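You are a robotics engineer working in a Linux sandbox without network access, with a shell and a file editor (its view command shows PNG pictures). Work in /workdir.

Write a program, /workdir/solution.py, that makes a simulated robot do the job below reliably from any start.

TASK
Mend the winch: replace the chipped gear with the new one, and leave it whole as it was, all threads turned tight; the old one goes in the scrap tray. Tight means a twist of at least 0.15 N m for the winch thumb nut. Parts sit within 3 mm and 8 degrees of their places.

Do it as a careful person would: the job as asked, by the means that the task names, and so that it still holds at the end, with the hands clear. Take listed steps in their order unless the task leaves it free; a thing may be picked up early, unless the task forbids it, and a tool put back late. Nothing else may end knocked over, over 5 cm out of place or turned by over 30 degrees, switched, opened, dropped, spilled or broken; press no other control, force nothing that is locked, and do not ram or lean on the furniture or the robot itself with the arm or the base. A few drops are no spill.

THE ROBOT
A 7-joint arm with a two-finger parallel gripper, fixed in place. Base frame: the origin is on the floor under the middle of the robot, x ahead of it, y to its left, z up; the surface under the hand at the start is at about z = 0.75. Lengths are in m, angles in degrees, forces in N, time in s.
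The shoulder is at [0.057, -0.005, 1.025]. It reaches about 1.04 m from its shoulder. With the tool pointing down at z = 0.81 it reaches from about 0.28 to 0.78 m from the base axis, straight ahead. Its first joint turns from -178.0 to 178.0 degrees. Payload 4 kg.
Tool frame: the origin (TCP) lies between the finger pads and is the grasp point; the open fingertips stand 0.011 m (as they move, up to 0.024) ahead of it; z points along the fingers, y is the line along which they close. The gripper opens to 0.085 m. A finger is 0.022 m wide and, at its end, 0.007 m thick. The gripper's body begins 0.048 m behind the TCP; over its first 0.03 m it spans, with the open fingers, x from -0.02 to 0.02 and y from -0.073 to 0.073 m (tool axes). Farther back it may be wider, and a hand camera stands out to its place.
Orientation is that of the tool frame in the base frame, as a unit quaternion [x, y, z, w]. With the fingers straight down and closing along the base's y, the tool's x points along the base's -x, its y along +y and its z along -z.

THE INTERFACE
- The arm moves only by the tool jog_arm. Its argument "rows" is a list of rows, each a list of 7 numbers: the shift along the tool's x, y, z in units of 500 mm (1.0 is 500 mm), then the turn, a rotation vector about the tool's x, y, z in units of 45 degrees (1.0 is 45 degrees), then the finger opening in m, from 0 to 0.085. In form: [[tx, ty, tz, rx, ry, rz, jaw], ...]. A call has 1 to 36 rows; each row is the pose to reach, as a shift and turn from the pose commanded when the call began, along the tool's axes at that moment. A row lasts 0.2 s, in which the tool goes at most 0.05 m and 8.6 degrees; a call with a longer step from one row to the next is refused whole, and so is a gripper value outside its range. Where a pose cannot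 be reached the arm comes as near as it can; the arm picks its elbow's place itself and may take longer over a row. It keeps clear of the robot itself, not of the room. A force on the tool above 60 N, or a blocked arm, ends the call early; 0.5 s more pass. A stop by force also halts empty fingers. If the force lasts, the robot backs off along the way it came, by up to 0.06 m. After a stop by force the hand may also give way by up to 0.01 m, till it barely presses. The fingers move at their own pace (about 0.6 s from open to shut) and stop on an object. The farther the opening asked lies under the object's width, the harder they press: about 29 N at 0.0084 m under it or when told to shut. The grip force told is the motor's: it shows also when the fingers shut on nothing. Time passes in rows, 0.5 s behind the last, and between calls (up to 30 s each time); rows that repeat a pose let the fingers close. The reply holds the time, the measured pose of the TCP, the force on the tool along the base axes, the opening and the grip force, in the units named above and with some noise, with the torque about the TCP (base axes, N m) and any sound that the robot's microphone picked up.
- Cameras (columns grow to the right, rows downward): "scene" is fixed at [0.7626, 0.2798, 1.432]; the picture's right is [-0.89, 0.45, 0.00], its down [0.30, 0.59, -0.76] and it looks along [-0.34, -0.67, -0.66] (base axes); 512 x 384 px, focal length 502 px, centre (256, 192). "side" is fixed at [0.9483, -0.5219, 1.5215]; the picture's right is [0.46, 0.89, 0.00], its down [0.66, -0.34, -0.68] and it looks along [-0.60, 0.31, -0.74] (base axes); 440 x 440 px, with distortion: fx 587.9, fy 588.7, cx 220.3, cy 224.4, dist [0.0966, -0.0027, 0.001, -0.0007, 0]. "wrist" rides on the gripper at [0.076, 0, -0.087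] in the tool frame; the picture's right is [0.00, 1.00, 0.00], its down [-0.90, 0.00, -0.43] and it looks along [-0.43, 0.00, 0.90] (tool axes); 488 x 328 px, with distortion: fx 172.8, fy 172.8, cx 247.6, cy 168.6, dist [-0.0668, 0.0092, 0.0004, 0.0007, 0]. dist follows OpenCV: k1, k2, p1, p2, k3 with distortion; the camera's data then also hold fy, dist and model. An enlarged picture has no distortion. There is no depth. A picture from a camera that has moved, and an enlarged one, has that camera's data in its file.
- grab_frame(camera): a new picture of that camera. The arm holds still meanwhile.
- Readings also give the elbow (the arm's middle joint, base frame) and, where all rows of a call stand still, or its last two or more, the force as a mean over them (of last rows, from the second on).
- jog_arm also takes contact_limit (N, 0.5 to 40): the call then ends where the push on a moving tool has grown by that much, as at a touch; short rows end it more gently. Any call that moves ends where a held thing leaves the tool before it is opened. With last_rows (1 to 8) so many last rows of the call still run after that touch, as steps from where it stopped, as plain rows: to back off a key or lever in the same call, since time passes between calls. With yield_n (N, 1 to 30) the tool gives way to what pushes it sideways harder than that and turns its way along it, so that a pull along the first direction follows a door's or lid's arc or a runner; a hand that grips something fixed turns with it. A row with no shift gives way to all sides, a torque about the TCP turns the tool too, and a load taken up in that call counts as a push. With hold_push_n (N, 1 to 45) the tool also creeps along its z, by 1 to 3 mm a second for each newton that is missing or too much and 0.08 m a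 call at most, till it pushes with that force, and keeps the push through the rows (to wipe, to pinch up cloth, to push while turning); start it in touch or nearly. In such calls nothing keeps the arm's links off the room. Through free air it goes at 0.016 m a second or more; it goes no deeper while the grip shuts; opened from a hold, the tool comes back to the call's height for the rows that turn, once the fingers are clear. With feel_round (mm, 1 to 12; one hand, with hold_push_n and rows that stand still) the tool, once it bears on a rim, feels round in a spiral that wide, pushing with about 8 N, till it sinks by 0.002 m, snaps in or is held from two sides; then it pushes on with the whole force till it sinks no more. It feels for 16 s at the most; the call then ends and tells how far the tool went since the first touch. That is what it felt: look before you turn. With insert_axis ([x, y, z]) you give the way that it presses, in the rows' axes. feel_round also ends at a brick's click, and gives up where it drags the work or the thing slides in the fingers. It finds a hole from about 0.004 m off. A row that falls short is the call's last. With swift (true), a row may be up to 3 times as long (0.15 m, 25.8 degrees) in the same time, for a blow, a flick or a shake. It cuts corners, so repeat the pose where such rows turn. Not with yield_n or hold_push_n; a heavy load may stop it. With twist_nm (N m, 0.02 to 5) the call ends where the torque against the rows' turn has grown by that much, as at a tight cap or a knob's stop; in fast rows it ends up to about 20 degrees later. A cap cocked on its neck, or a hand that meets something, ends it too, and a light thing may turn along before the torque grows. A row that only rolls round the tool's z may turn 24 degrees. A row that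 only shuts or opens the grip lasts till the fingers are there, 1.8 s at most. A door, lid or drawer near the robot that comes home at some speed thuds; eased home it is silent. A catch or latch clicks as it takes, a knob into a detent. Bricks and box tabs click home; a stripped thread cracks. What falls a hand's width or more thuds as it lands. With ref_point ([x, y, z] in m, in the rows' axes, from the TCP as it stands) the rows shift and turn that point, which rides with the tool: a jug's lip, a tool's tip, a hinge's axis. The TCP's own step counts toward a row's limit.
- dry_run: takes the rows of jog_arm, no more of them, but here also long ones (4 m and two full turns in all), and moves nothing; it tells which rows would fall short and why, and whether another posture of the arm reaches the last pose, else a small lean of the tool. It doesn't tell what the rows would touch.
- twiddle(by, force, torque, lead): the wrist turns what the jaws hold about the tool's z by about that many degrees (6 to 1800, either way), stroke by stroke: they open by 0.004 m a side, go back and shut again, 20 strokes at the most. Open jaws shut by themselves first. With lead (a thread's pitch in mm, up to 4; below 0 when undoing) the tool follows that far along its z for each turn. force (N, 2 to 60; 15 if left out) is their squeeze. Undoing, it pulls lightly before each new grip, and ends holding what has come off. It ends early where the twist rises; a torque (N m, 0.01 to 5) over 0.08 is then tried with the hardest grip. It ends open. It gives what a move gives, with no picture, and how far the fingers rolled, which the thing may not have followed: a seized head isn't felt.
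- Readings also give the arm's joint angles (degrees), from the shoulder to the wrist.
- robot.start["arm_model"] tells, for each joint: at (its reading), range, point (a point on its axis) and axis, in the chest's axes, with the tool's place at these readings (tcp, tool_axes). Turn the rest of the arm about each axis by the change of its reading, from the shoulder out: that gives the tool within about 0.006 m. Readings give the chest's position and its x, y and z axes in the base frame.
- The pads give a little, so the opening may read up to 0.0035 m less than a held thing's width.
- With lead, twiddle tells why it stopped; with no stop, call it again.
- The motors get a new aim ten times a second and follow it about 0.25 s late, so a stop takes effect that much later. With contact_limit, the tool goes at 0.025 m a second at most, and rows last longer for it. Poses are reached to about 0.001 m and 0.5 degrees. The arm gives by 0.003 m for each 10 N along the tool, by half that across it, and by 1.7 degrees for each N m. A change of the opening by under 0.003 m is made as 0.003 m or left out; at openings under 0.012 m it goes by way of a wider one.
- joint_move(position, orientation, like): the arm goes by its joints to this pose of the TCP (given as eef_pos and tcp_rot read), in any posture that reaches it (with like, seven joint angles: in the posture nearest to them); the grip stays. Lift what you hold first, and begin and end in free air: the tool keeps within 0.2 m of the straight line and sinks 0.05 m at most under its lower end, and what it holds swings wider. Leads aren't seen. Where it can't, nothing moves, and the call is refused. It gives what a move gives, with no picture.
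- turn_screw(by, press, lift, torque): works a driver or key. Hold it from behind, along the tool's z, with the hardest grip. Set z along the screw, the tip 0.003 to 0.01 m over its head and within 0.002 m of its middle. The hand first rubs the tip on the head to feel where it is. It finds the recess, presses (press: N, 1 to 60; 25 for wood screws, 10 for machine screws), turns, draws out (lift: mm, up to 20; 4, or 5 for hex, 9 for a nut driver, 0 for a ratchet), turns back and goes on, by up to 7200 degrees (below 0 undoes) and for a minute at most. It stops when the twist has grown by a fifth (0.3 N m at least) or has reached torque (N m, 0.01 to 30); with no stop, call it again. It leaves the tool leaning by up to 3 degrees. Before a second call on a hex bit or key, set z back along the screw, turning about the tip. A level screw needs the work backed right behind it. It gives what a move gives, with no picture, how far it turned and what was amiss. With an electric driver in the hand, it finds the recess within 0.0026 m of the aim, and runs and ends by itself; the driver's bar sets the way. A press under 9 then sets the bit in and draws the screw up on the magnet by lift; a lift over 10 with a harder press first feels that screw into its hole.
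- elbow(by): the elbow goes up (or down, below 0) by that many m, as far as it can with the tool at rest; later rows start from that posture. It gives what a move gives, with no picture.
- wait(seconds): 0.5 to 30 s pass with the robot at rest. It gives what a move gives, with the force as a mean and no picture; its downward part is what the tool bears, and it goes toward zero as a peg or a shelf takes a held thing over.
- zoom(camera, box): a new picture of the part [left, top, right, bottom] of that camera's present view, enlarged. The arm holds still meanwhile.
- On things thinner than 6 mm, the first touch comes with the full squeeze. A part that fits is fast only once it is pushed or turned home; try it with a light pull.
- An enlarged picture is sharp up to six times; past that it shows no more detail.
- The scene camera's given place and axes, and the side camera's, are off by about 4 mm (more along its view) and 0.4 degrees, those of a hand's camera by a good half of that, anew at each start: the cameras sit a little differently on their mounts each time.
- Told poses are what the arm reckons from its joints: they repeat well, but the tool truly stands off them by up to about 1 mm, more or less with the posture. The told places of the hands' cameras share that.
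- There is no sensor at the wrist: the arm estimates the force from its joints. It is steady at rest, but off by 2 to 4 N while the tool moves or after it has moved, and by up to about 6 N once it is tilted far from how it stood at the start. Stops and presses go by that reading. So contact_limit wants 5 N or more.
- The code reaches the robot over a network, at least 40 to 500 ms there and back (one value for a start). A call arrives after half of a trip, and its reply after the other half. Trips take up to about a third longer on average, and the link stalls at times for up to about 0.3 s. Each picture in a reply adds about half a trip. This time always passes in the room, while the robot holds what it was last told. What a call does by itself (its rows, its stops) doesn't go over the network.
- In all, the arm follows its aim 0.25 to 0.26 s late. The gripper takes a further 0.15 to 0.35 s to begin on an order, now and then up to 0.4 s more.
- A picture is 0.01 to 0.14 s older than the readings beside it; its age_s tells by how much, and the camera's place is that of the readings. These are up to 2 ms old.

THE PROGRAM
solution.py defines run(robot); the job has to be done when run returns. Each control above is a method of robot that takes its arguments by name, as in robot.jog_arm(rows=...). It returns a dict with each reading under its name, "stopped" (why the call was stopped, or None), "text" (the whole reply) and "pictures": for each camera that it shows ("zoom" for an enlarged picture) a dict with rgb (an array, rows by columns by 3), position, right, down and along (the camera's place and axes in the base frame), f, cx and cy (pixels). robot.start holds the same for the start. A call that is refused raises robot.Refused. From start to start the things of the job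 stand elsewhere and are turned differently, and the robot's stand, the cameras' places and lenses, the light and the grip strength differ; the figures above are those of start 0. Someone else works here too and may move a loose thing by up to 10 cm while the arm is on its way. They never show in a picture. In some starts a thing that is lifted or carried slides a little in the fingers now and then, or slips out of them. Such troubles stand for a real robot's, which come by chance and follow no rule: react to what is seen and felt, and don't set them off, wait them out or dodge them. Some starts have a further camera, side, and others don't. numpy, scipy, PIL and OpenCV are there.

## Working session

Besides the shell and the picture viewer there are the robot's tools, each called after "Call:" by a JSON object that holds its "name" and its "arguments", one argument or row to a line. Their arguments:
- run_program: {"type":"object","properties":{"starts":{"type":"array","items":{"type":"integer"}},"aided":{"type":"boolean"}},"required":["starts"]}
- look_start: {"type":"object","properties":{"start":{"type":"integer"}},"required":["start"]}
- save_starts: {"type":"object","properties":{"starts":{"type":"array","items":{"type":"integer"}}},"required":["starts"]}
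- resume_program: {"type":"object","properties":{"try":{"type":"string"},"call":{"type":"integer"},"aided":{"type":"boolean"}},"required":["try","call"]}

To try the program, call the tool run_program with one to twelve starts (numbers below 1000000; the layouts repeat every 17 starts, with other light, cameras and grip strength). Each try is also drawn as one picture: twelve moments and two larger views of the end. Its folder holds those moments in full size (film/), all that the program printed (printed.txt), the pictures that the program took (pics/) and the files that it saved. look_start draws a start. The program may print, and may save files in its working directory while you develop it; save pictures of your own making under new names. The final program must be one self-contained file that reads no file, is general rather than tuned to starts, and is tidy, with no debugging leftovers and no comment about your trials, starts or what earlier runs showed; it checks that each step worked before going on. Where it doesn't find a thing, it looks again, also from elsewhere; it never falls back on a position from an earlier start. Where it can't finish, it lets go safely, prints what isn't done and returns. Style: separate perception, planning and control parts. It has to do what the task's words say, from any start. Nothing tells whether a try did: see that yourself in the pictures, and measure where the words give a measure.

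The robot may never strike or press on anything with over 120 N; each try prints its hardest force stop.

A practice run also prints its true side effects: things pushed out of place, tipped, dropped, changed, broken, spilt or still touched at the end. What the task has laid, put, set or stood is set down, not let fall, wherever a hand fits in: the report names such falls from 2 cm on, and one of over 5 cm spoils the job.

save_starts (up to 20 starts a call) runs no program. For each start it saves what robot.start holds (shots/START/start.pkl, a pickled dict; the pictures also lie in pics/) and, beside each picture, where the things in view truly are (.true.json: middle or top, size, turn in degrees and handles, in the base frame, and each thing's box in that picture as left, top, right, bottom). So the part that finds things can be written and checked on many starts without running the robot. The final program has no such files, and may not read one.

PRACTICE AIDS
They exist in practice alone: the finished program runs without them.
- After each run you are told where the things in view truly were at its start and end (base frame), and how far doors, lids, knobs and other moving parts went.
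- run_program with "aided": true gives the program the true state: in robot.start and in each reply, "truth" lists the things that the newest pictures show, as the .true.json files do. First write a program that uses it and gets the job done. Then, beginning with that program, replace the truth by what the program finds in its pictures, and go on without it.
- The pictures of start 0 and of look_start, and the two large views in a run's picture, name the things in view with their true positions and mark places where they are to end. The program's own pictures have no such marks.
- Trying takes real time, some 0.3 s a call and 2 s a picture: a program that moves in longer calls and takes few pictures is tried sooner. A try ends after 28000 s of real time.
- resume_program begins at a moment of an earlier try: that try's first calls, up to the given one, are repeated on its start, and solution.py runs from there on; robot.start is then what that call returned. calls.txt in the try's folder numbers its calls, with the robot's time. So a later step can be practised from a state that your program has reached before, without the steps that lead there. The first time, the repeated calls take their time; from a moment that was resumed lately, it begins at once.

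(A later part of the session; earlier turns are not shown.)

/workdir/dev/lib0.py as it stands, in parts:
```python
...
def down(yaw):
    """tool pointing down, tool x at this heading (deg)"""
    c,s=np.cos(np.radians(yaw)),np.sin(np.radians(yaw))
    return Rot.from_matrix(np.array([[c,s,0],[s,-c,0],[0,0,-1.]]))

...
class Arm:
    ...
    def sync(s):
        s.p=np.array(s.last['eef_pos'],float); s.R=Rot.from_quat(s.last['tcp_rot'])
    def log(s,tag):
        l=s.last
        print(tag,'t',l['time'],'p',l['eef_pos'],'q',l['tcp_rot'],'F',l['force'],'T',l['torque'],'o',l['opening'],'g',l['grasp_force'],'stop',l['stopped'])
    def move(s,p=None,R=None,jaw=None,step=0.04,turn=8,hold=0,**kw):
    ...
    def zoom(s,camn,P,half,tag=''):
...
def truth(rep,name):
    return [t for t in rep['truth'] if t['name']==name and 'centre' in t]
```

Call:
{"name": "run_program", "arguments": {
  "starts": [4],
  "aided": true
}}

```text
start 4: the program ran to its end; ended at 11 s after 19 calls; force stops 0; side effects: none; picture: runs/002_start4/film.png
truly, at the start (base frame, m): new gear middle [0.384, -0.369, 0.764], turned 148.0 degrees; drum gear middle [0.218, -0.495, 0.8], turned 180.0 degrees; bridge bar middle [0.242, -0.495, 0.821], turned 180.0 degrees; winch thumb nut middle [0.314, -0.495, 0.833], turned 180.0 degrees; winch thumb nut middle [0.17, -0.495, 0.833], turned 180.0 degrees; chipped gear middle [0.254, -0.495, 0.8], turned 180.0 degrees; scrap tray top [0.162, -0.382, 0.754], turned 171.0 degrees; scrap tray middle [0.162, -0.382, 0.762], turned 171.0 degrees; dynamo crank middle [0.336, -0.607, 0.818], turned to 0.0 degrees (shut 0.0, open 360.0); hand dynamo middle [0.37, -0.61, 0.773], turned 175.0 degrees; propeller middle [0.221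, -0.739, 0.81], turned -172.0 degrees; fan switch middle [0.127, -0.763, 0.776], turned to -14.0 degrees (shut -14.0, open 14.0)
truly, at the end (base frame, m): new gear middle [0.384, -0.369, 0.764], turned 148.0 degrees; drum gear middle [0.218, -0.495, 0.8], turned 180.0 degrees; bridge bar middle [0.242, -0.495, 0.821], turned 180.0 degrees; winch thumb nut middle [0.314, -0.495, 0.833], turned 180.0 degrees; winch thumb nut middle [0.17, -0.495, 0.833], turned 180.0 degrees; chipped gear middle [0.254, -0.495, 0.8], turned 180.0 degrees; scrap tray top [0.162, -0.382, 0.754], turned 171.0 degrees; dynamo crank middle [0.336, -0.607, 0.818], turned to 0.0 degrees (shut 0.0, open 360.0); scrap tray middle [0.162, -0.382, 0.762], turned 171.0 degrees; hand dynamo middle [0.37, -0.61, 0.773], turned 175.0 degrees; plywood board middle [0.62, -0.4, 0.754], turned 166.0 degrees; cross screwdriver middle [0.63, -0.65, 0.765], turned -105.0 degrees; propeller middle [0.221, -0.739, 0.81], turned -172.0 degrees
truly, parts that move: dynamo crank turns from 0 (shut) to 360 (open) degrees: 0 at the start, 0 to 0 on the way, 0 at the end; fan switch turns from -14 (shut) to 14 (open) degrees: -14 at the start, -14 to -14 on the way, -14 at the end
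dict_keys(['stopped', 'text', 'time', 'eef_pos', 'tcp_rot', 'force', 'torque', 'opening', 'grasp_force', 'joint angles', 'elbow', 'chest position', 'chest axes', 'truth', 'pictures', 'arm_model'])
<class 'list'> {'name': 'new gear', 'centre': [0.384, -0.369, 0.764], 'size': [0.051, 0.051, 0.029], 'yaw': 148.0, 'tilt': 0, 'foot_top_z': [0.75, 0.779]}
{'position': array([ 0.8207, -0.3584,  1.3572]), 'right': array([0.0372, 0.9993, 0.    ]), 'down': array([ 0.612 , -0.0228, -0.7905]), 'along': array([-0.79  ,  0.0294, -0.6124]), 'f': 2284.8, 'cx': 718.2, 'cy': -20.9, 'age_s': 0.056, 'rgb': (384, 512, 3)}
time: 3.4
eef_pos: [0.2422, -0.4952, 0.9415]
tcp_rot: [0.708, 0.706, -0.001, 0.001]
force: [-0.9, -1.4, -3.2]
torque: [0.27, -0.03, -0.04]
opening: 0.0851
grasp_force: 0.1
joint angles: [-42.3, 40.8, 50.7, 79.8, -31.7, 74.0, -175.6]
elbow: [0.2609, -0.193, 1.34]
joints allow a turn about the tool's z of: [20.0, -360.0]
chest position: [-0.0, 0.0001, 1.0249]
chest axes: [[1.0, 0.0, 0.0], [0.0, 1.0, 0.0], [0.0, 0.0, 1.0]]
dict_keys([])
{'position': array([ 0.243 , -0.4184,  1.0282]), 'right': array([ 1.0e+00, -2.5e-03, -4.0e-04]), 'down': array([-0.0021, -0.902 ,  0.4318]), 'along': array([-0.0014, -0.4318, -0.902 ]), 'f': 366.1, 'cx': 245.8, 'cy': 200.4, 'age_s': 0.042, 'rgb': (327, 488, 3)}
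 t 4.7 p [0.2423, -0.4349, 0.8812] q [0.707, 0.707, -0.001, 0.002] F [1.4, -2.5, -1.0] T [0.49, 0.19, 0.05] o 0.0851 g 0.1 stop None
{'position': array([ 0.2424, -0.3586,  0.9682]), 'right': array([ 1.0e+00, -1.6e-03,  1.0e-04]), 'down': array([-0.0015, -0.9014,  0.4332]), 'along': array([-6.000e-04, -4.332e-01, -9.014e-01]), 'f': 823.3, 'cx': 205.3, 'cy': -37.4, 'age_s': 0.031, 'rgb': (327, 488, 3)}
```

```bash
cd /workdir; ls -R runs/002_start4 | head -70; cat runs/002_start4/calls.txt; cat > dev/mont.py <<'EOF'
import sys,cv2,numpy as np
out=sys.argv[1]; cols=int(sys.argv[2]); fs=sys.argv[3:]
ims=[cv2.imread(f) for f in fs]
H=max(i.shape[0] for i in ims);W=max(i.shape[1] for i in ims)
T=[]
for f,i in zip(fs,ims):
    t=np.zeros((H,W,3),np.uint8);t[:i.shape[0],:i.shape[1]]=i
    cv2.putText(t,f.split('/')[-1][:-4],(3,12),0,0.4,(0,255,255),1);T.append(t)
while len(T)%cols:T.append(np.zeros((H,W,3),np.uint8))
cv2.imwrite(out,np.vstack([np.hstack(T[k:k+cols]) for k in range(0,len(T),cols)]))
EOF
python3 dev/mont.py v/m.png 3 runs/002_start4/pics/*zoom*.png runs/002_start4/pics/*wrist.png
```

```text
runs/002_start4:
calls.txt
film
film.png
pics
printed.txt
solution.py

runs/002_start4/film:
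00_0s.png
01_0s.png
02_5s.png
03_5s.png
04_5s.png
05_5s.png
06_11s.png
07_11s.png
08_11s.png
09_11s.png
10_11s.png
11_11s.png

runs/002_start4/pics:
000_scene.json
000_scene.png
000_side.json
000_side.png
000_wrist.json
000_wrist.png
001_zoom.json
001_zoom.png
002_zoom.json
002_zoom.png
003_zoom.json
003_zoom.png
005_wrist.json
005_wrist.png
006_zoom.json
006_zoom.png
008_wrist.json
008_wrist.png
009_zoom.json
009_zoom.png
010_wrist.json
010_wrist.png
011_zoom.json
011_zoom.png
015_wrist.json
015_wrist.png
016_zoom.json
016_zoom.png
018_wrist.json
018_wrist.png
019_zoom.json
019_zoom.png
1 0.1 s zoom
2 0.2 s zoom
3 0.3 s zoom
4 3.4 s jog_arm
5 3.4 s grab_frame
6 3.5 s zoom
7 4.7 s jog_arm
8 4.8 s grab_frame
9 4.9 s zoom
10 5.0 s grab_frame
11 5.1 s zoom
12 6.8 s jog_arm
13 8.3 s jog_arm
14 8.4 s grab_frame
15 8.5 s zoom
16 9.5 s jog_arm
17 9.5 s grab_frame
18 9.6 s zoom
19 11.0 s jog_arm
```

View /workdir/v/m.png

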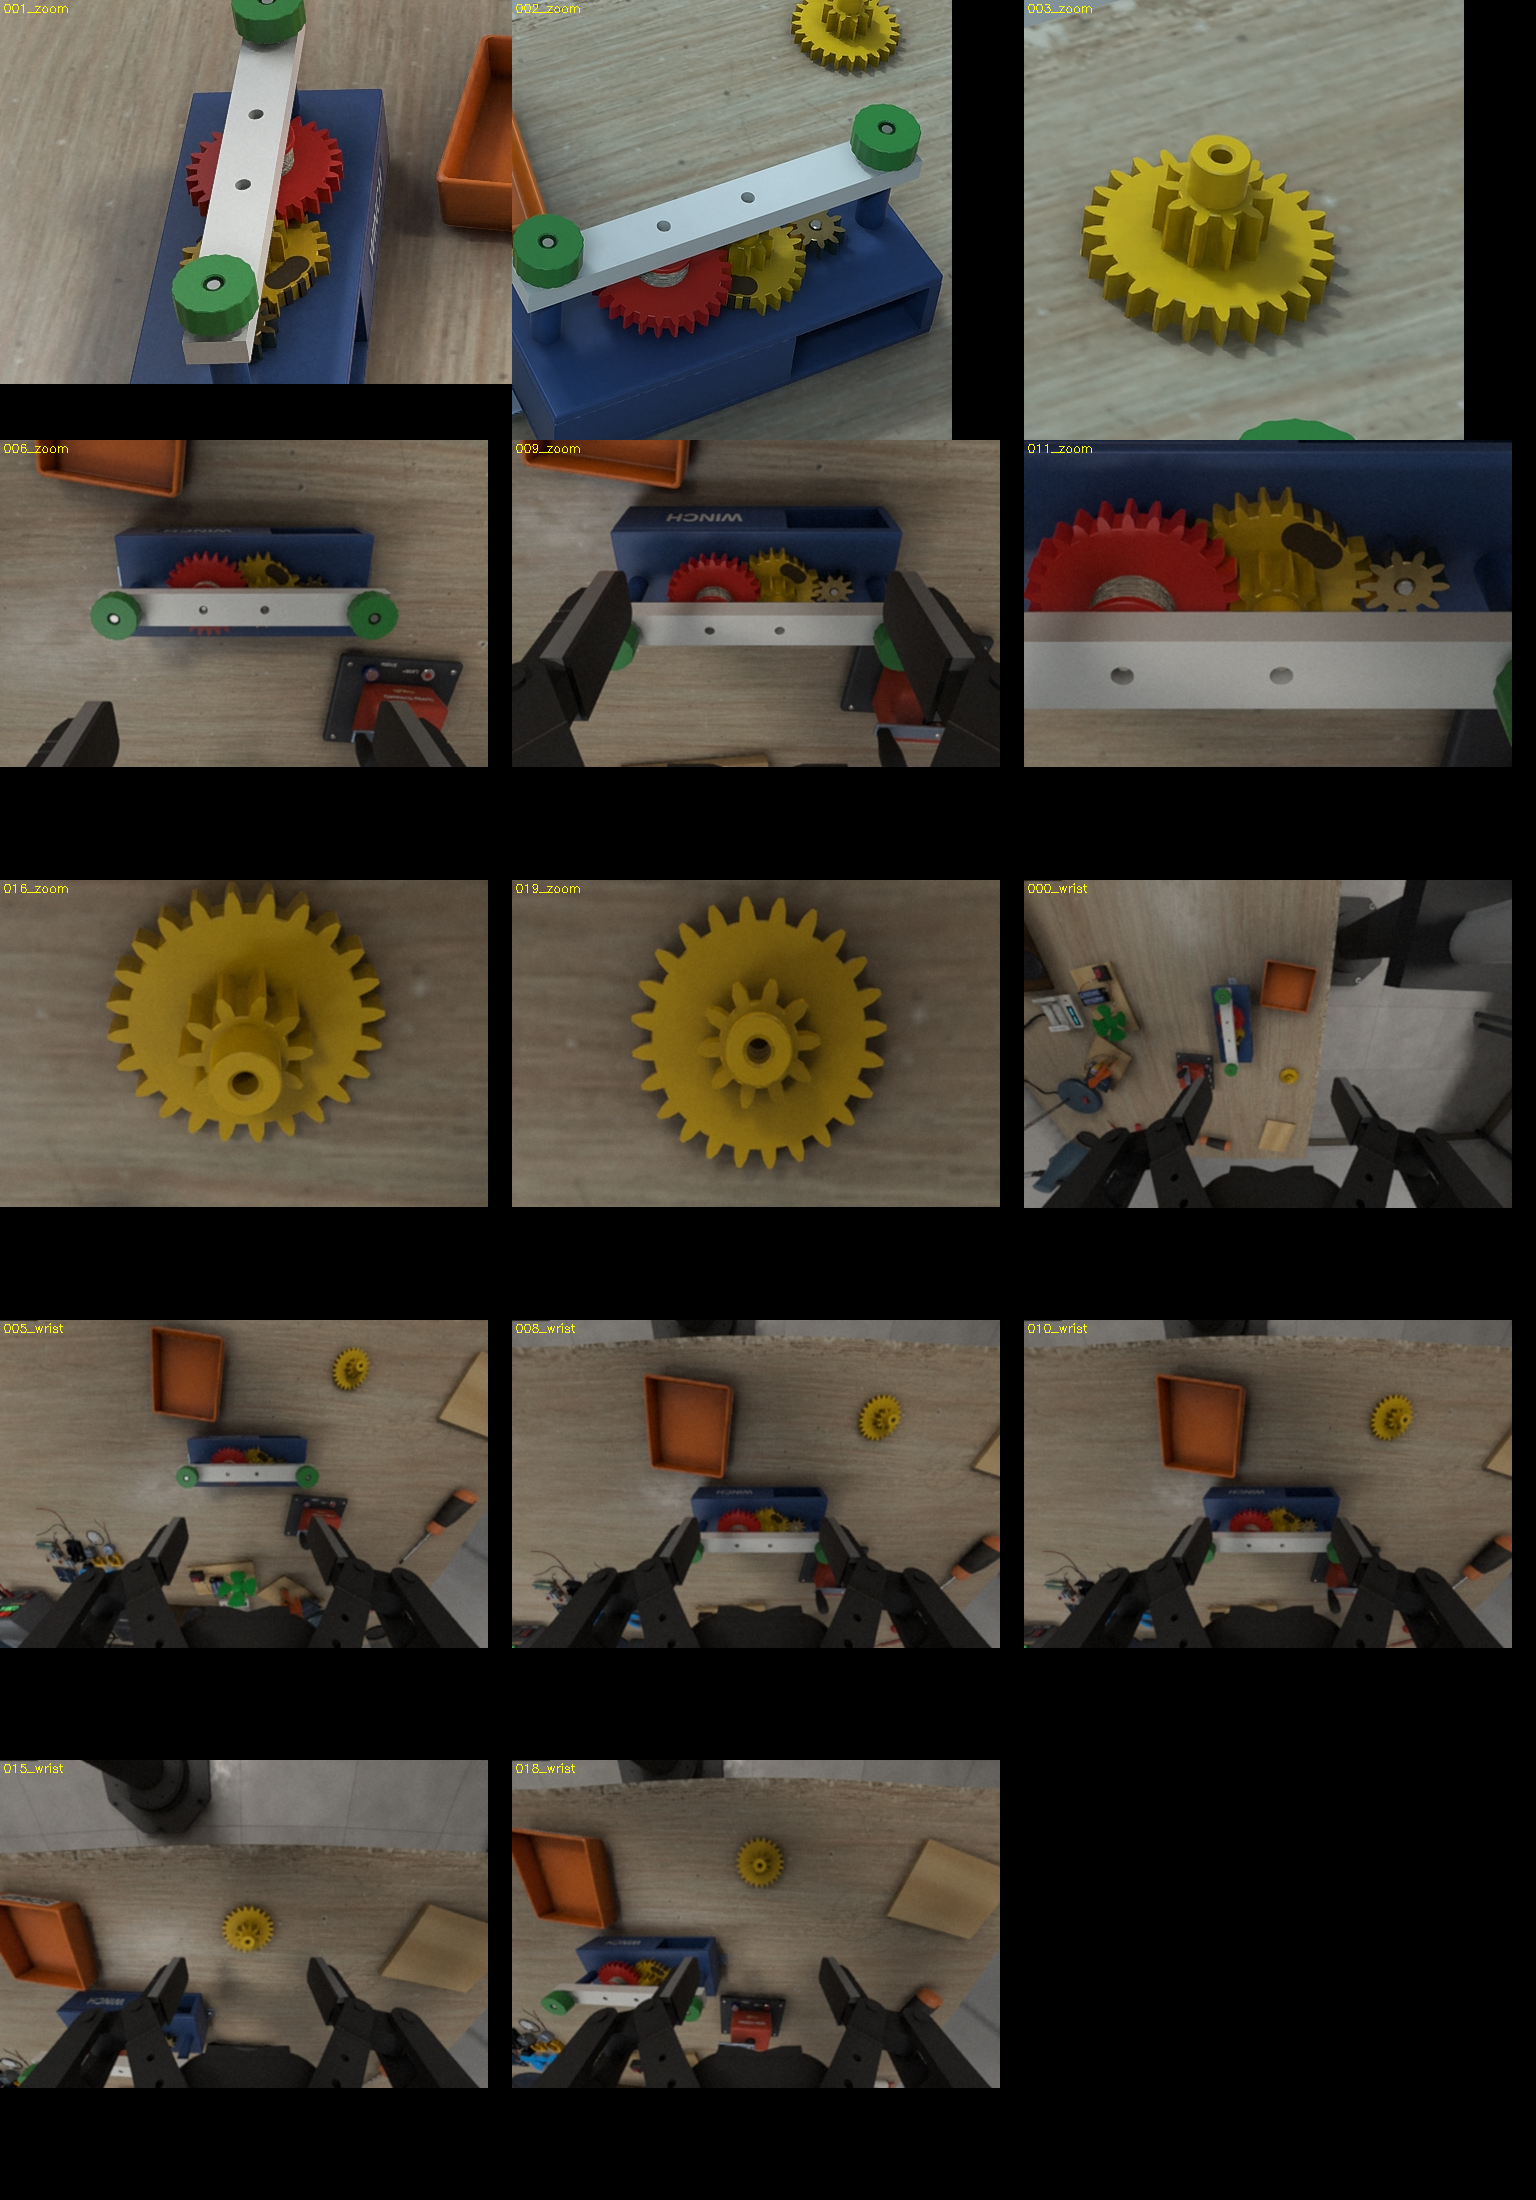

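```bash
cd /workdir; cat dev/lib0.py > solution.py; cat >> solution.py <<'EOF'
def run(robot):
    a=Arm(robot)
    bar=truth(robot.start,'bridge bar')[0]; c=np.array(bar['centre'])
    n=np.array([0.314,-0.495,0.833])
    a.move(n+[0,0,0.1],down(180)); a.move(R=down(270)); a.log('')
    # fingertip reach against opening, on the table
    P=np.array([0.29,-0.39,0.85])
    a.move([P[0],P[1],0.93]); 
    for jaw in (0.0,0.013,0.026,0.045,0.085):
        a.move([P[0],P[1],0.785],jaw=jaw,hold=5); a.log('above')
        r=robot.wait(seconds=0.5); print('rest',r['force'])
        a.move([P[0],P[1],0.755],step=0.001,contact_limit=6); a.log(f'touch {jaw}')
        a.last=robot.wait(seconds=0.5); a.log('  rest')
    a.move([P[0],P[1],0.93],jaw=0.045)
    a.move(n+[0,0,0.08])
    a.move([n[0],n[1],0.852],hold=2); a.log('at nut')
    a.zoom('wrist',n,45)
    a.move(jaw=0.02,hold=3); a.log('grip')
    a.zoom('wrist',n,45)
    for i in range(6):
        a.last=robot.twiddle(by=-360,force=20,lead=-1.0); print(a.last['text']); a.sync()
        a.zoom('side',n,25)
        r=robot.grab_frame(camera='side'); print(truth(r,'winch thumb nut'))
        if a.last['grasp_force']>3: break
EOF
```

```text
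(no output)
```

Call:
{"name": "run_program", "arguments": {
  "starts": [4],
  "aided": true
}}

```text
start 4: the program ran to its end; ended at 267 s after 49 calls; force stops 0; side effects: none; picture: runs/003_start4/film.png
truly, at the start (base frame, m): new gear middle [0.384, -0.369, 0.764], turned 148.0 degrees; drum gear middle [0.218, -0.495, 0.8], turned 180.0 degrees; bridge bar middle [0.242, -0.495, 0.821], turned 180.0 degrees; winch thumb nut middle [0.314, -0.495, 0.833], turned 180.0 degrees; winch thumb nut middle [0.17, -0.495, 0.833], turned 180.0 degrees; chipped gear middle [0.254, -0.495, 0.8], turned 180.0 degrees; scrap tray top [0.162, -0.382, 0.754], turned 171.0 degrees; scrap tray middle [0.162, -0.382, 0.762], turned 171.0 degrees; dynamo crank middle [0.336, -0.607, 0.818], turned to 0.0 degrees (shut 0.0, open 360.0); hand dynamo middle [0.37, -0.61, 0.773], turned 175.0 degrees; propeller middle [0.221, -0.739, 0.81], turned -172.0 degrees; fan switch middle [0.127, -0.763, 0.776], turned to -14.0 degrees (shut -14.0, open 14.0)
truly, at the end (base frame, m): new gear middle [0.384, -0.369, 0.764], turned 148.0 degrees; drum gear middle [0.218, -0.495, 0.8], turned 180.0 degrees; bridge bar middle [0.242, -0.495, 0.821], turned 180.0 degrees; winch thumb nut middle [0.314, -0.495, 0.839], turned 176.0 degrees; winch thumb nut middle [0.17, -0.495, 0.833], turned 180.0 degrees; chipped gear middle [0.254, -0.495, 0.8], turned 180.0 degrees; scrap tray top [0.162, -0.382, 0.754], turned 171.0 degrees; dynamo crank middle [0.336, -0.607, 0.818], turned to 0.0 degrees (shut 0.0, open 360.0); hand dynamo middle [0.37, -0.61, 0.773], turned 175.0 degrees; scrap tray middle [0.162, -0.382, 0.762], turned 171.0 degrees;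 propeller middle [0.221, -0.739, 0.81], turned -172.0 degrees; battery fan model middle [0.185, -0.785, 0.786], turned -172.0 degrees; fan switch middle [0.127, -0.763, 0.776], turned to -14.0 degrees (shut -14.0, open 14.0); plywood board middle [0.62, -0.4, 0.754], turned 166.0 degrees; cross screwdriver middle [0.63, -0.65, 0.765], turned -105.0 degrees; red motor lead middle [-0.059, -0.651, 0.751]
truly, parts that move: dynamo crank turns from 0 (shut) to 360 (open) degrees: 0 at the start, 0 to 0 on the way, 0 at the end; fan switch turns from -14 (shut) to 14 (open) degrees: -14 at the start, -14 to -14 on the way, -14 at the end; lamp head turns from 0 (shut) to 60 (open) degrees: -0 at the start, -0 to -0 on the way, -0 at the end
kes: 3
[{'name': 'winch thumb nut', 'centre': [0.314, -0.495, 0.836], 'size': [0.026, 0.026, 0.014], 'yaw': 178.0, 'tilt': 0, 'foot_top_z': [0.829, 0.843]}, {'name': 'winch thumb nut', 'centre': [0.17, -0.495, 0.833], 'size': [0.026, 0.026, 0.014], 'yaw': 180.0, 'tilt': 0, 'foot_top_z': [0.826, 0.84]}]
time: 191.9
eef_pos: [0.314, -0.4949, 0.8573]
tcp_rot: [0.709, 0.705, -0.002, -0.005]
force: [2.0, -1.8, -1.2]
mean force: [1.97, -1.78, -1.26]
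torque: [0.18, 0.22, 0.02]
opening: 0.0387
grasp_force: 0.0
joint angles: [-77.3, 46.9, -27.6, 76.9, 23.0, 62.1, 135.9]
elbow: [0.1211, -0.2989, 1.3141]
chest position: [-0.0, 0.0001, 1.0249]
chest axes: [[1.0, 0.0, 0.0], [0.0, 1.0, 0.0], [0.0, 0.0, 1.0]]
fingers rolled: -360.0
strokes: 3
[{'name': 'winch thumb nut', 'centre': [0.314, -0.495, 0.837], 'size': [0.026, 0.026, 0.014], 'yaw': 178.0, 'tilt': 0, 'foot_top_z': [0.83, 0.844]}, {'name': 'winch thumb nut', 'centre': [0.17, -0.495, 0.833], 'size': [0.026, 0.026, 0.014], 'yaw': 180.0, 'tilt': 0, 'foot_top_z': [0.826, 0.84]}]
time: 228.8
eef_pos: [0.3137, -0.4951, 0.8589]
tcp_rot: [0.709, 0.705, -0.004, -0.004]
force: [-0.1, -1.5, -1.3]
mean force: [-0.04, -1.44, -1.31]
torque: [0.33, -0.07, 0.13]
opening: 0.0387
grasp_force: 0.0
joint angles: [-77.0, 46.6, -27.2, 77.1, 22.7, 62.0, 136.1]
elbow: [0.1222, -0.2969, 1.3161]
chest position: [-0.0, 0.0001, 1.0249]
chest axes: [[1.0, 0.0, 0.0], [0.0, 1.0, 0.0], [0.0, 0.0, 1.0]]
fingers rolled: -360.0
strokes: 3
[{'name': 'winch thumb nut', 'centre': [0.314, -0.495, 0.838], 'size': [0.026, 0.026, 0.014], 'yaw': 177.0, 'tilt': 0, 'foot_top_z': [0.831, 0.845]}, {'name': 'winch thumb nut', 'centre': [0.17, -0.495, 0.833], 'size': [0.026, 0.026, 0.014], 'yaw': 180.0, 'tilt': 0, 'foot_top_z': [0.826, 0.84]}]
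time: 266.3
eef_pos: [0.3138, -0.4952, 0.8608]
tcp_rot: [0.707, 0.707, -0.006, -0.002]
force: [0.3, -2.5, -0.4]
mean force: [0.32, -2.47, -0.39]
torque: [0.48, 0.11, -0.1]
opening: 0.0387
grasp_force: 0.0
joint angles: [-76.1, 45.9, -25.3, 77.2, 21.2, 61.5, 137.4]
elbow: [0.126, -0.2931, 1.3189]
chest position: [-0.0, 0.0001, 1.0249]
chest axes: [[1.0, 0.0, 0.0], [0.0, 1.0, 0.0], [0.0, 0.0, 1.0]]
fingers rolled: -360.0
strokes: 3
[{'name': 'winch thumb nut', 'centre': [0.314, -0.495, 0.839], 'size': [0.026, 0.026, 0.014], 'yaw': 176.0, 'tilt': 0, 'foot_top_z': [0.832, 0.846]}, {'name': 'winch thumb nut', 'centre': [0.17, -0.495, 0.833], 'size': [0.026, 0.026, 0.014], 'yaw': 180.0, 'tilt': 0, 'foot_top_z': [0.826, 0.84]}]
```

```bash
cd /workdir; grep -v "chest\|elbow\|joint" runs/003_start4/printed.txt | cut -c1-220 | head -48; python3 dev/mont.py v/m.png 4 $(ls runs/003_start4/pics/*zoom*.png)
```

```text
 t 4.5 p [0.3141, -0.4952, 0.9333] q [0.709, -0.705, -0.001, -0.001] F [2.0, -1.9, -1.3] T [0.34, 0.13, 0.1] o 0.0851 g 0.0 stop None
above t 8.1 p [0.2903, -0.3898, 0.7851] q [-0.707, 0.707, -0.002, 0.001] F [0.0, -2.7, -0.5] T [0.49, -0.09, -0.02] o 0.0 g 26.7 stop None
rest [0.0, -2.7, -0.4]
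touch 0.0 t 12.9 p [0.2905, -0.3898, 0.774] q [-0.707, 0.707, -0.001, 0.001] F [0.5, -1.9, 1.1] T [0.55, 0.08, 0.17] o 0.0 g 26.9 stop stopped in row 16: the force on the tool changed by as much as was asked; the command
  rest t 13.9 p [0.2906, -0.3901, 0.774] q [-0.707, 0.707, -0.002, 0.001] F [0.7, -2.3, 0.5] T [0.53, 0.07, 0.16] o 0.0 g 28.0 stop None
above t 15.7 p [0.2895, -0.3896, 0.7847] q [-0.707, 0.707, -0.002, 0.001] F [1.5, -2.8, -1.2] T [0.52, 0.3, 0.1] o 0.0128 g 0.0 stop None
rest [1.5, -2.8, -1.2]
touch 0.013 t 20.1 p [0.2896, -0.3902, 0.7744] q [-0.707, 0.707, -0.002, 0.001] F [0.4, -1.3, 0.8] T [0.25, 0.24, 0.12] o 0.0128 g 0.4 stop stopped in row 14: the force on the tool changed by as much as was asked; the co
  rest t 21.1 p [0.2897, -0.3903, 0.7744] q [-0.707, 0.707, -0.002, 0.001] F [0.5, -1.2, 0.4] T [0.23, 0.24, 0.13] o 0.0128 g 0.1 stop None
above t 22.9 p [0.2898, -0.3895, 0.7845] q [-0.707, 0.707, -0.002, 0.001] F [-1.1, -1.3, -2.1] T [0.27, 0.02, -0.07] o 0.026 g 0.0 stop None
rest [-1.1, -1.3, -2.1]
touch 0.026 t 27.5 p [0.29, -0.39, 0.7738] q [-0.707, 0.707, -0.001, 0.001] F [0.7, -2.8, 0.6] T [0.4, 0.2, 0.11] o 0.026 g 0.0 stop stopped in row 15: the force on the tool changed by as much as was asked; the commanded
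  rest t 28.5 p [0.2901, -0.3901, 0.7738] q [-0.707, 0.707, -0.002, 0.001] F [0.8, -2.9, 0.2] T [0.4, 0.2, 0.11] o 0.026 g 0.2 stop None
above t 30.3 p [0.2899, -0.3897, 0.785] q [-0.707, 0.707, -0.002, 0.001] F [0.1, -1.2, 0.5] T [0.23, 0.06, -0.06] o 0.0449 g 0.1 stop None
rest [0.1, -1.2, 0.5]
touch 0.045 t 35.6 p [0.2899, -0.3899, 0.7719] q [-0.707, 0.707, -0.001, 0.001] F [1.7, -2.2, 0.2] T [0.45, 0.31, 0.21] o 0.0451 g 0.1 stop stopped in row 18: the force on the tool changed by as much as was asked; the co
  rest t 36.6 p [0.29, -0.3901, 0.7719] q [-0.707, 0.707, -0.002, 0.001] F [1.7, -2.4, -0.2] T [0.44, 0.29, 0.21] o 0.0451 g 0.2 stop None
above t 38.4 p [0.29, -0.3897, 0.7847] q [-0.707, 0.707, -0.002, 0.001] F [-0.1, -3.9, -2.5] T [0.62, -0.12, 0.06] o 0.0851 g 0.1 stop None
rest [-0.1, -3.9, -2.5]
touch 0.085 t 45.6 p [0.2903, -0.3904, 0.7609] q [-0.707, 0.707, -0.001, 0.001] F [0.3, -2.8, 0.3] T [0.33, 0.09, 0.03] o 0.0851 g 0.3 stop stopped in row 28: the force on the tool changed by as much as was asked; the co
  rest t 46.6 p [0.2903, -0.3904, 0.761] q [-0.707, 0.707, -0.001, 0.0] F [0.0, -2.7, 0.0] T [0.33, 0.09, 0.03] o 0.0851 g 0.2 stop None
at nut t 50.9 p [0.3141, -0.4944, 0.852] q [-0.707, 0.707, -0.001, 0.001] F [0.6, -3.7, -2.2] T [0.44, 0.09, 0.21] o 0.0451 g 0.1 stop None
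grip t 52.9 p [0.3137, -0.4944, 0.8522] q [-0.707, 0.707, -0.001, 0.0] F [0.0, -3.4, -2.6] T [0.4, 0.06, 0.15] o 0.026 g 26.7 stop None
time: 80.6
eef_pos: [0.3137, -0.4948, 0.853]
tcp_rot: [0.709, 0.705, -0.002, -0.003]
force: [1.1, -3.6, -1.4]
mean force: [1.12, -3.55, -1.46]
torque: [0.35, 0.26, 0.08]
opening: 0.0387
grasp_force: 0.1
fingers rolled: -360.0
strokes: 3
[{'name': 'winch thumb nut', 'centre': [0.314, -0.495, 0.834], 'size': [0.026, 0.026, 0.014], 'yaw': 179.0, 'tilt': 0, 'foot_top_z': [0.827, 0.841]}, {'name': 'winch thumb nut', 'centre': [0.17, -0.495, 0.833], 'size': [
time: 117.7
eef_pos: [0.3138, -0.494, 0.8542]
tcp_rot: [0.709, 0.705, -0.001, -0.004]
force: [2.3, -2.3, 0.0]
mean force: [2.27, -2.3, 0.04]
torque: [0.43, 0.5, -0.02]
opening: 0.0387
grasp_force: 0.0
fingers rolled: -360.0
strokes: 3
[{'name': 'winch thumb nut', 'centre': [0.314, -0.495, 0.835], 'size': [0.026, 0.026, 0.014], 'yaw': 179.0, 'tilt': 0, 'foot_top_z': [0.828, 0.842]}, {'name': 'winch thumb nut', 'centre': [0.17, -0.495, 0.833], 'size': [
time: 155.0
eef_pos: [0.3138, -0.4946, 0.8557]
tcp_rot: [0.71, 0.704, -0.001, -0.005]
```

View /workdir/v/m.png

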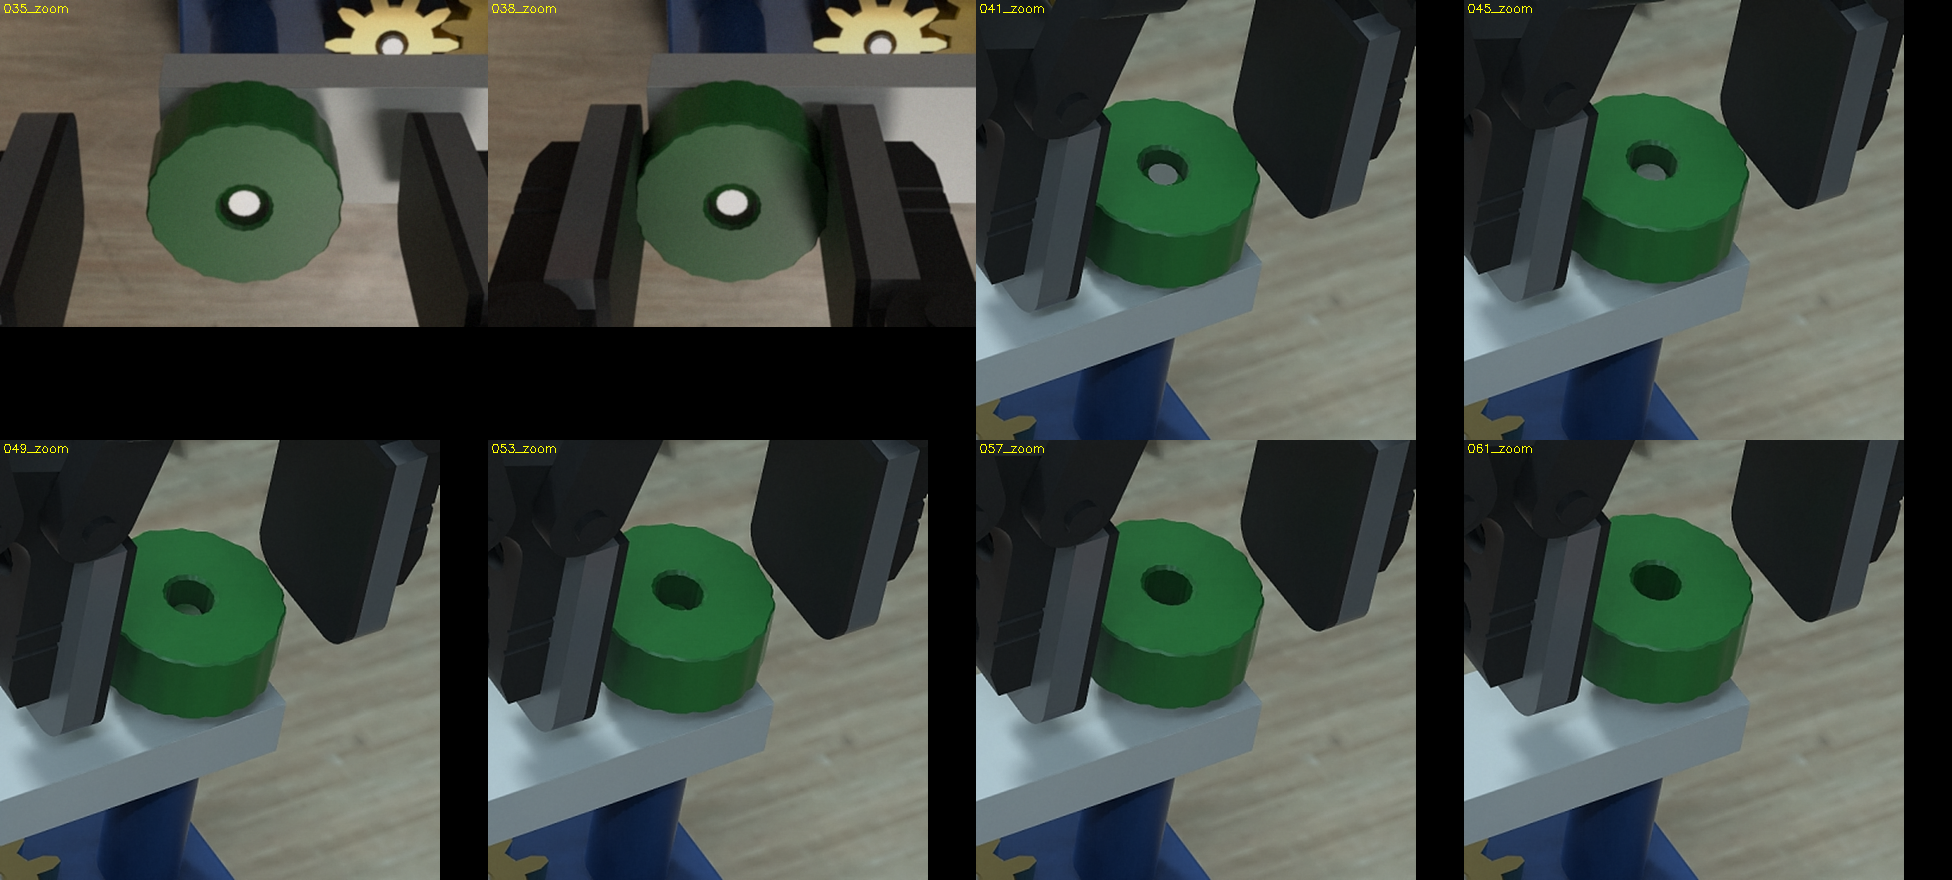

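```bash
cd /workdir; cat dev/lib0.py > solution.py; cat >> solution.py <<'EOF'
def roll(a,deg,dz=0,jaw=None,rate=22,**kw):
    if jaw is not None: a.jaw=jaw
    n=int(np.ceil(abs(deg)/rate))
    rows=[[0,0,dz*k/n/0.5,0,0,deg*k/n/45,a.jaw] for k in range(1,n+1)]
    a.last=a.r.jog_arm(rows=rows,**kw)
    if a.last['stopped']: a.sync(); return
    a.p=a.p+a.R.apply([0,0,dz]); a.R=a.R*Rot.from_rotvec([0,0,np.radians(deg)])
def run(robot):
    a=Arm(robot)
    n=np.array([0.314,-0.495,0.833])
    a.move(n+[0,0,0.1],down(180),jaw=0.04); a.log(''); print(a.last['text'])
    a.move([n[0],n[1],0.853],hold=2); a.log('at nut')
    j7=a.last['joint angles'][6]
    roll(a,-(j7+160)); print(a.last['joint angles'])
    roll(a,320); print(a.last['joint angles'])
    if a.last['joint angles'][6]>0: pass
    for i in range(16):
        a.move(jaw=0.015,hold=1); a.log('grip')
        roll(a,-320,-0.001*320/360); a.log('turned'); print(a.last['joint angles'])
        z=a.p.copy()
        a.move(z+[0,0,0.003],hold=3,step=0.0015); a.log('pull')
        r=robot.grab_frame(camera='side'); print([t for t in truth(r,'winch thumb nut') if t['centre'][0]>0.3])
        if a.last['eef_pos'][2]-z[2]>0.0024 and i>5: 
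            break
        a.move(z,hold=1)
        a.move(jaw=0.038,hold=1)
        roll(a,320)
    a.move(a.p+[0,0,0.02],step=0.002,contact_limit=10); a.log('lift')
    a.zoom('side',n,25)
    a.zoom('wrist',n,45)
EOF
```

```text
(no output)
```

Call:
{"name": "run_program", "arguments": {
  "starts": [4],
  "aided": true
}}

```text
start 4: the program ran to its end; ended at 165 s after 75 calls; force stops 0; side effects: winch nut0 is still touched; picture: runs/004_start4/film.png
truly, at the start (base frame, m): new gear middle [0.384, -0.369, 0.764], turned 148.0 degrees; drum gear middle [0.218, -0.495, 0.8], turned 180.0 degrees; bridge bar middle [0.242, -0.495, 0.821], turned 180.0 degrees; winch thumb nut middle [0.314, -0.495, 0.833], turned 180.0 degrees; winch thumb nut middle [0.17, -0.495, 0.833], turned 180.0 degrees; chipped gear middle [0.254, -0.495, 0.8], turned 180.0 degrees; scrap tray top [0.162, -0.382, 0.754], turned 171.0 degrees; scrap tray middle [0.162, -0.382, 0.762], turned 171.0 degrees; dynamo crank middle [0.336, -0.607, 0.818], turned to 0.0 degrees (shut 0.0, open 360.0); hand dynamo middle [0.37, -0.61, 0.773], turned 175.0 degrees; propeller middle [0.221, -0.739, 0.81], turned -172.0 degrees; fan switch middle [0.127, -0.763, 0.776], turned to -14.0 degrees (shut -14.0, open 14.0)
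truly, at the end (base frame, m): new gear middle [0.384, -0.369, 0.764], turned 148.0 degrees; drum gear middle [0.218, -0.495, 0.8], turned 180.0 degrees; bridge bar middle [0.242, -0.495, 0.821], turned 180.0 degrees; winch thumb nut middle [0.314, -0.495, 0.862], turned 131.0 degrees; winch thumb nut middle [0.17, -0.495, 0.833], turned 180.0 degrees; chipped gear middle [0.254, -0.495, 0.8], turned 180.0 degrees; scrap tray top [0.162, -0.382, 0.754], turned 171.0 degrees; dynamo crank middle [0.336, -0.607, 0.818], turned to 0.0 degrees (shut 0.0, open 360.0); hand dynamo middle [0.37, -0.61, 0.773], turned 175.0 degrees; scrap tray middle [0.162, -0.382, 0.762], turned 171.0 degrees; propeller middle [0.221, -0.739, 0.81], turned -172.0 degrees; propeller middle [0.34, -0.808, 0.812], turned 138.0 degrees; battery fan model middle [0.185, -0.785, 0.786], turned -172.0 degrees; plywood board middle [0.62, -0.4, 0.754], turned 166.0 degrees; fan switch middle [0.127, -0.763, 0.776], turned to -14.0 degrees (shut -14.0, open 14.0); solar fan model middle [0.354, -0.861, 0.788], turned 138.0 degrees
truly, parts that move: dynamo crank turns from 0 (shut) to 360 (open) degrees: 0 at the start, 0 to 0 on the way, 0 at the end; fan switch turns from -14 (shut) to 14 (open) degrees: -14 at the start, -14 to -14 on the way, -14 at the end; lamp head turns from 0 (shut) to 60 (open) degrees: -0 at the start, -0 to -0 on the way, -0 at the end
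17, -0.11, 0.0] o 0.0253 g 32.9 stop None
turned t 110.8 p [0.315, -0.4938, 0.859] q [0.956, 0.292, 0.001, -0.001] F [0.0, -2.3, -0.6] T [0.25, -0.01, 0.16] o 0.0253 g 32.5 stop None
[-90.3, 57.2, -58.9, 76.7, 48.7, 72.7, 63.5]
pull t 112.6 p [0.315, -0.4939, 0.8615] q [0.956, 0.292, 0.001, 0.0] F [0.4, -1.9, -2.4] T [0.3, 0.09, 0.07] o 0.0253 g 32.5 stop None
[{'name': 'winch thumb nut', 'centre': [0.314, -0.495, 0.842], 'size': [0.026, 0.026, 0.014], 'yaw': -101.0, 'tilt': 0, 'foot_top_z': [0.835, 0.849]}]
grip t 122.2 p [0.3147, -0.4938, 0.8583] q [0.797, 0.604, -0.004, -0.001] F [-2.9, -2.9, -2.9] T [0.49, 0.18, 0.02] o 0.026 g 32.0 stop None
turned t 127.3 p [0.3146, -0.4943, 0.8597] q [0.956, 0.292, 0.0, -0.002] F [0.2, -2.5, -1.3] T [0.28, 0.12, 0.09] o 0.026 g 32.4 stop None
[-92.2, 60.8, -66.4, 76.5, 55.1, 77.1, 60.0]
pull t 129.1 p [0.3151, -0.494, 0.8621] q [0.957, 0.292, -0.001, -0.002] F [0.6, -2.5, -1.6] T [0.35, 0.06, 0.14] o 0.026 g 32.3 stop None
[{'name': 'winch thumb nut', 'centre': [0.314, -0.495, 0.842], 'size': [0.026, 0.026, 0.014], 'yaw': -145.0, 'tilt': 0, 'foot_top_z': [0.835, 0.85]}]
grip t 138.7 p [0.3145, -0.4934, 0.8596] q [0.799, 0.601, 0.0, 0.0] F [-1.5, -1.7, -2.9] T [0.41, -0.08, -0.03] o 0.0255 g 32.9 stop None
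turned t 143.7 p [0.3148, -0.4942, 0.8617] q [0.956, 0.294, -0.002, 0.001] F [-1.6, -2.8, 0.0] T [0.53, -0.49, 0.06] o 0.0255 g 32.2 stop None
[-91.6, 59.5, -64.4, 76.6, 53.5, 75.9, 60.9]
pull t 145.5 p [0.3153, -0.4937, 0.8631] q [0.956, 0.293, -0.001, -0.001] F [-0.4, -2.9, -0.5] T [0.41, 0.07, 0.03] o 0.0255 g 31.9 stop None
[{'name': 'winch thumb nut', 'centre': [0.314, -0.495, 0.842], 'size': [0.026, 0.026, 0.014], 'yaw': 173.0, 'tilt': 1, 'foot_top_z': [0.835, 0.849]}]
grip t 154.7 p [0.3145, -0.4934, 0.8607] q [0.799, 0.601, -0.002, 0.0] F [-2.6, -1.3, 0.4] T [0.41, -0.18, 0.18] o 0.0255 g 31.4 stop None
turned t 159.9 p [0.3151, -0.4938, 0.8616] q [0.956, 0.293, -0.002, 0.001] F [0.2, -3.4, -1.8] T [0.48, 0.06, 0.13] o 0.0255 g 31.0 stop None
[-90.9, 58.3, -61.9, 76.7, 51.3, 74.5, 62.0]
pull t 161.6 p [0.315, -0.4936, 0.8645] q [0.956, 0.292, -0.002, 0.001] F [-0.8, -2.4, -1.9] T [0.48, -0.22, 0.11] o 0.0255 g 31.0 stop None
[{'name': 'winch thumb nut', 'centre': [0.314, -0.495, 0.842], 'size': [0.026, 0.026, 0.014], 'yaw': 131.0, 'tilt': 0, 'foot_top_z': [0.835, 0.849]}]
lift t 164.5 p [0.315, -0.4938, 0.8848] q [0.956, 0.292, -0.002, 0.001] F [0.5, -2.6, 0.0] T [0.6, 0.05, 0.03] o 0.0255 g 31.4 stop None
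```

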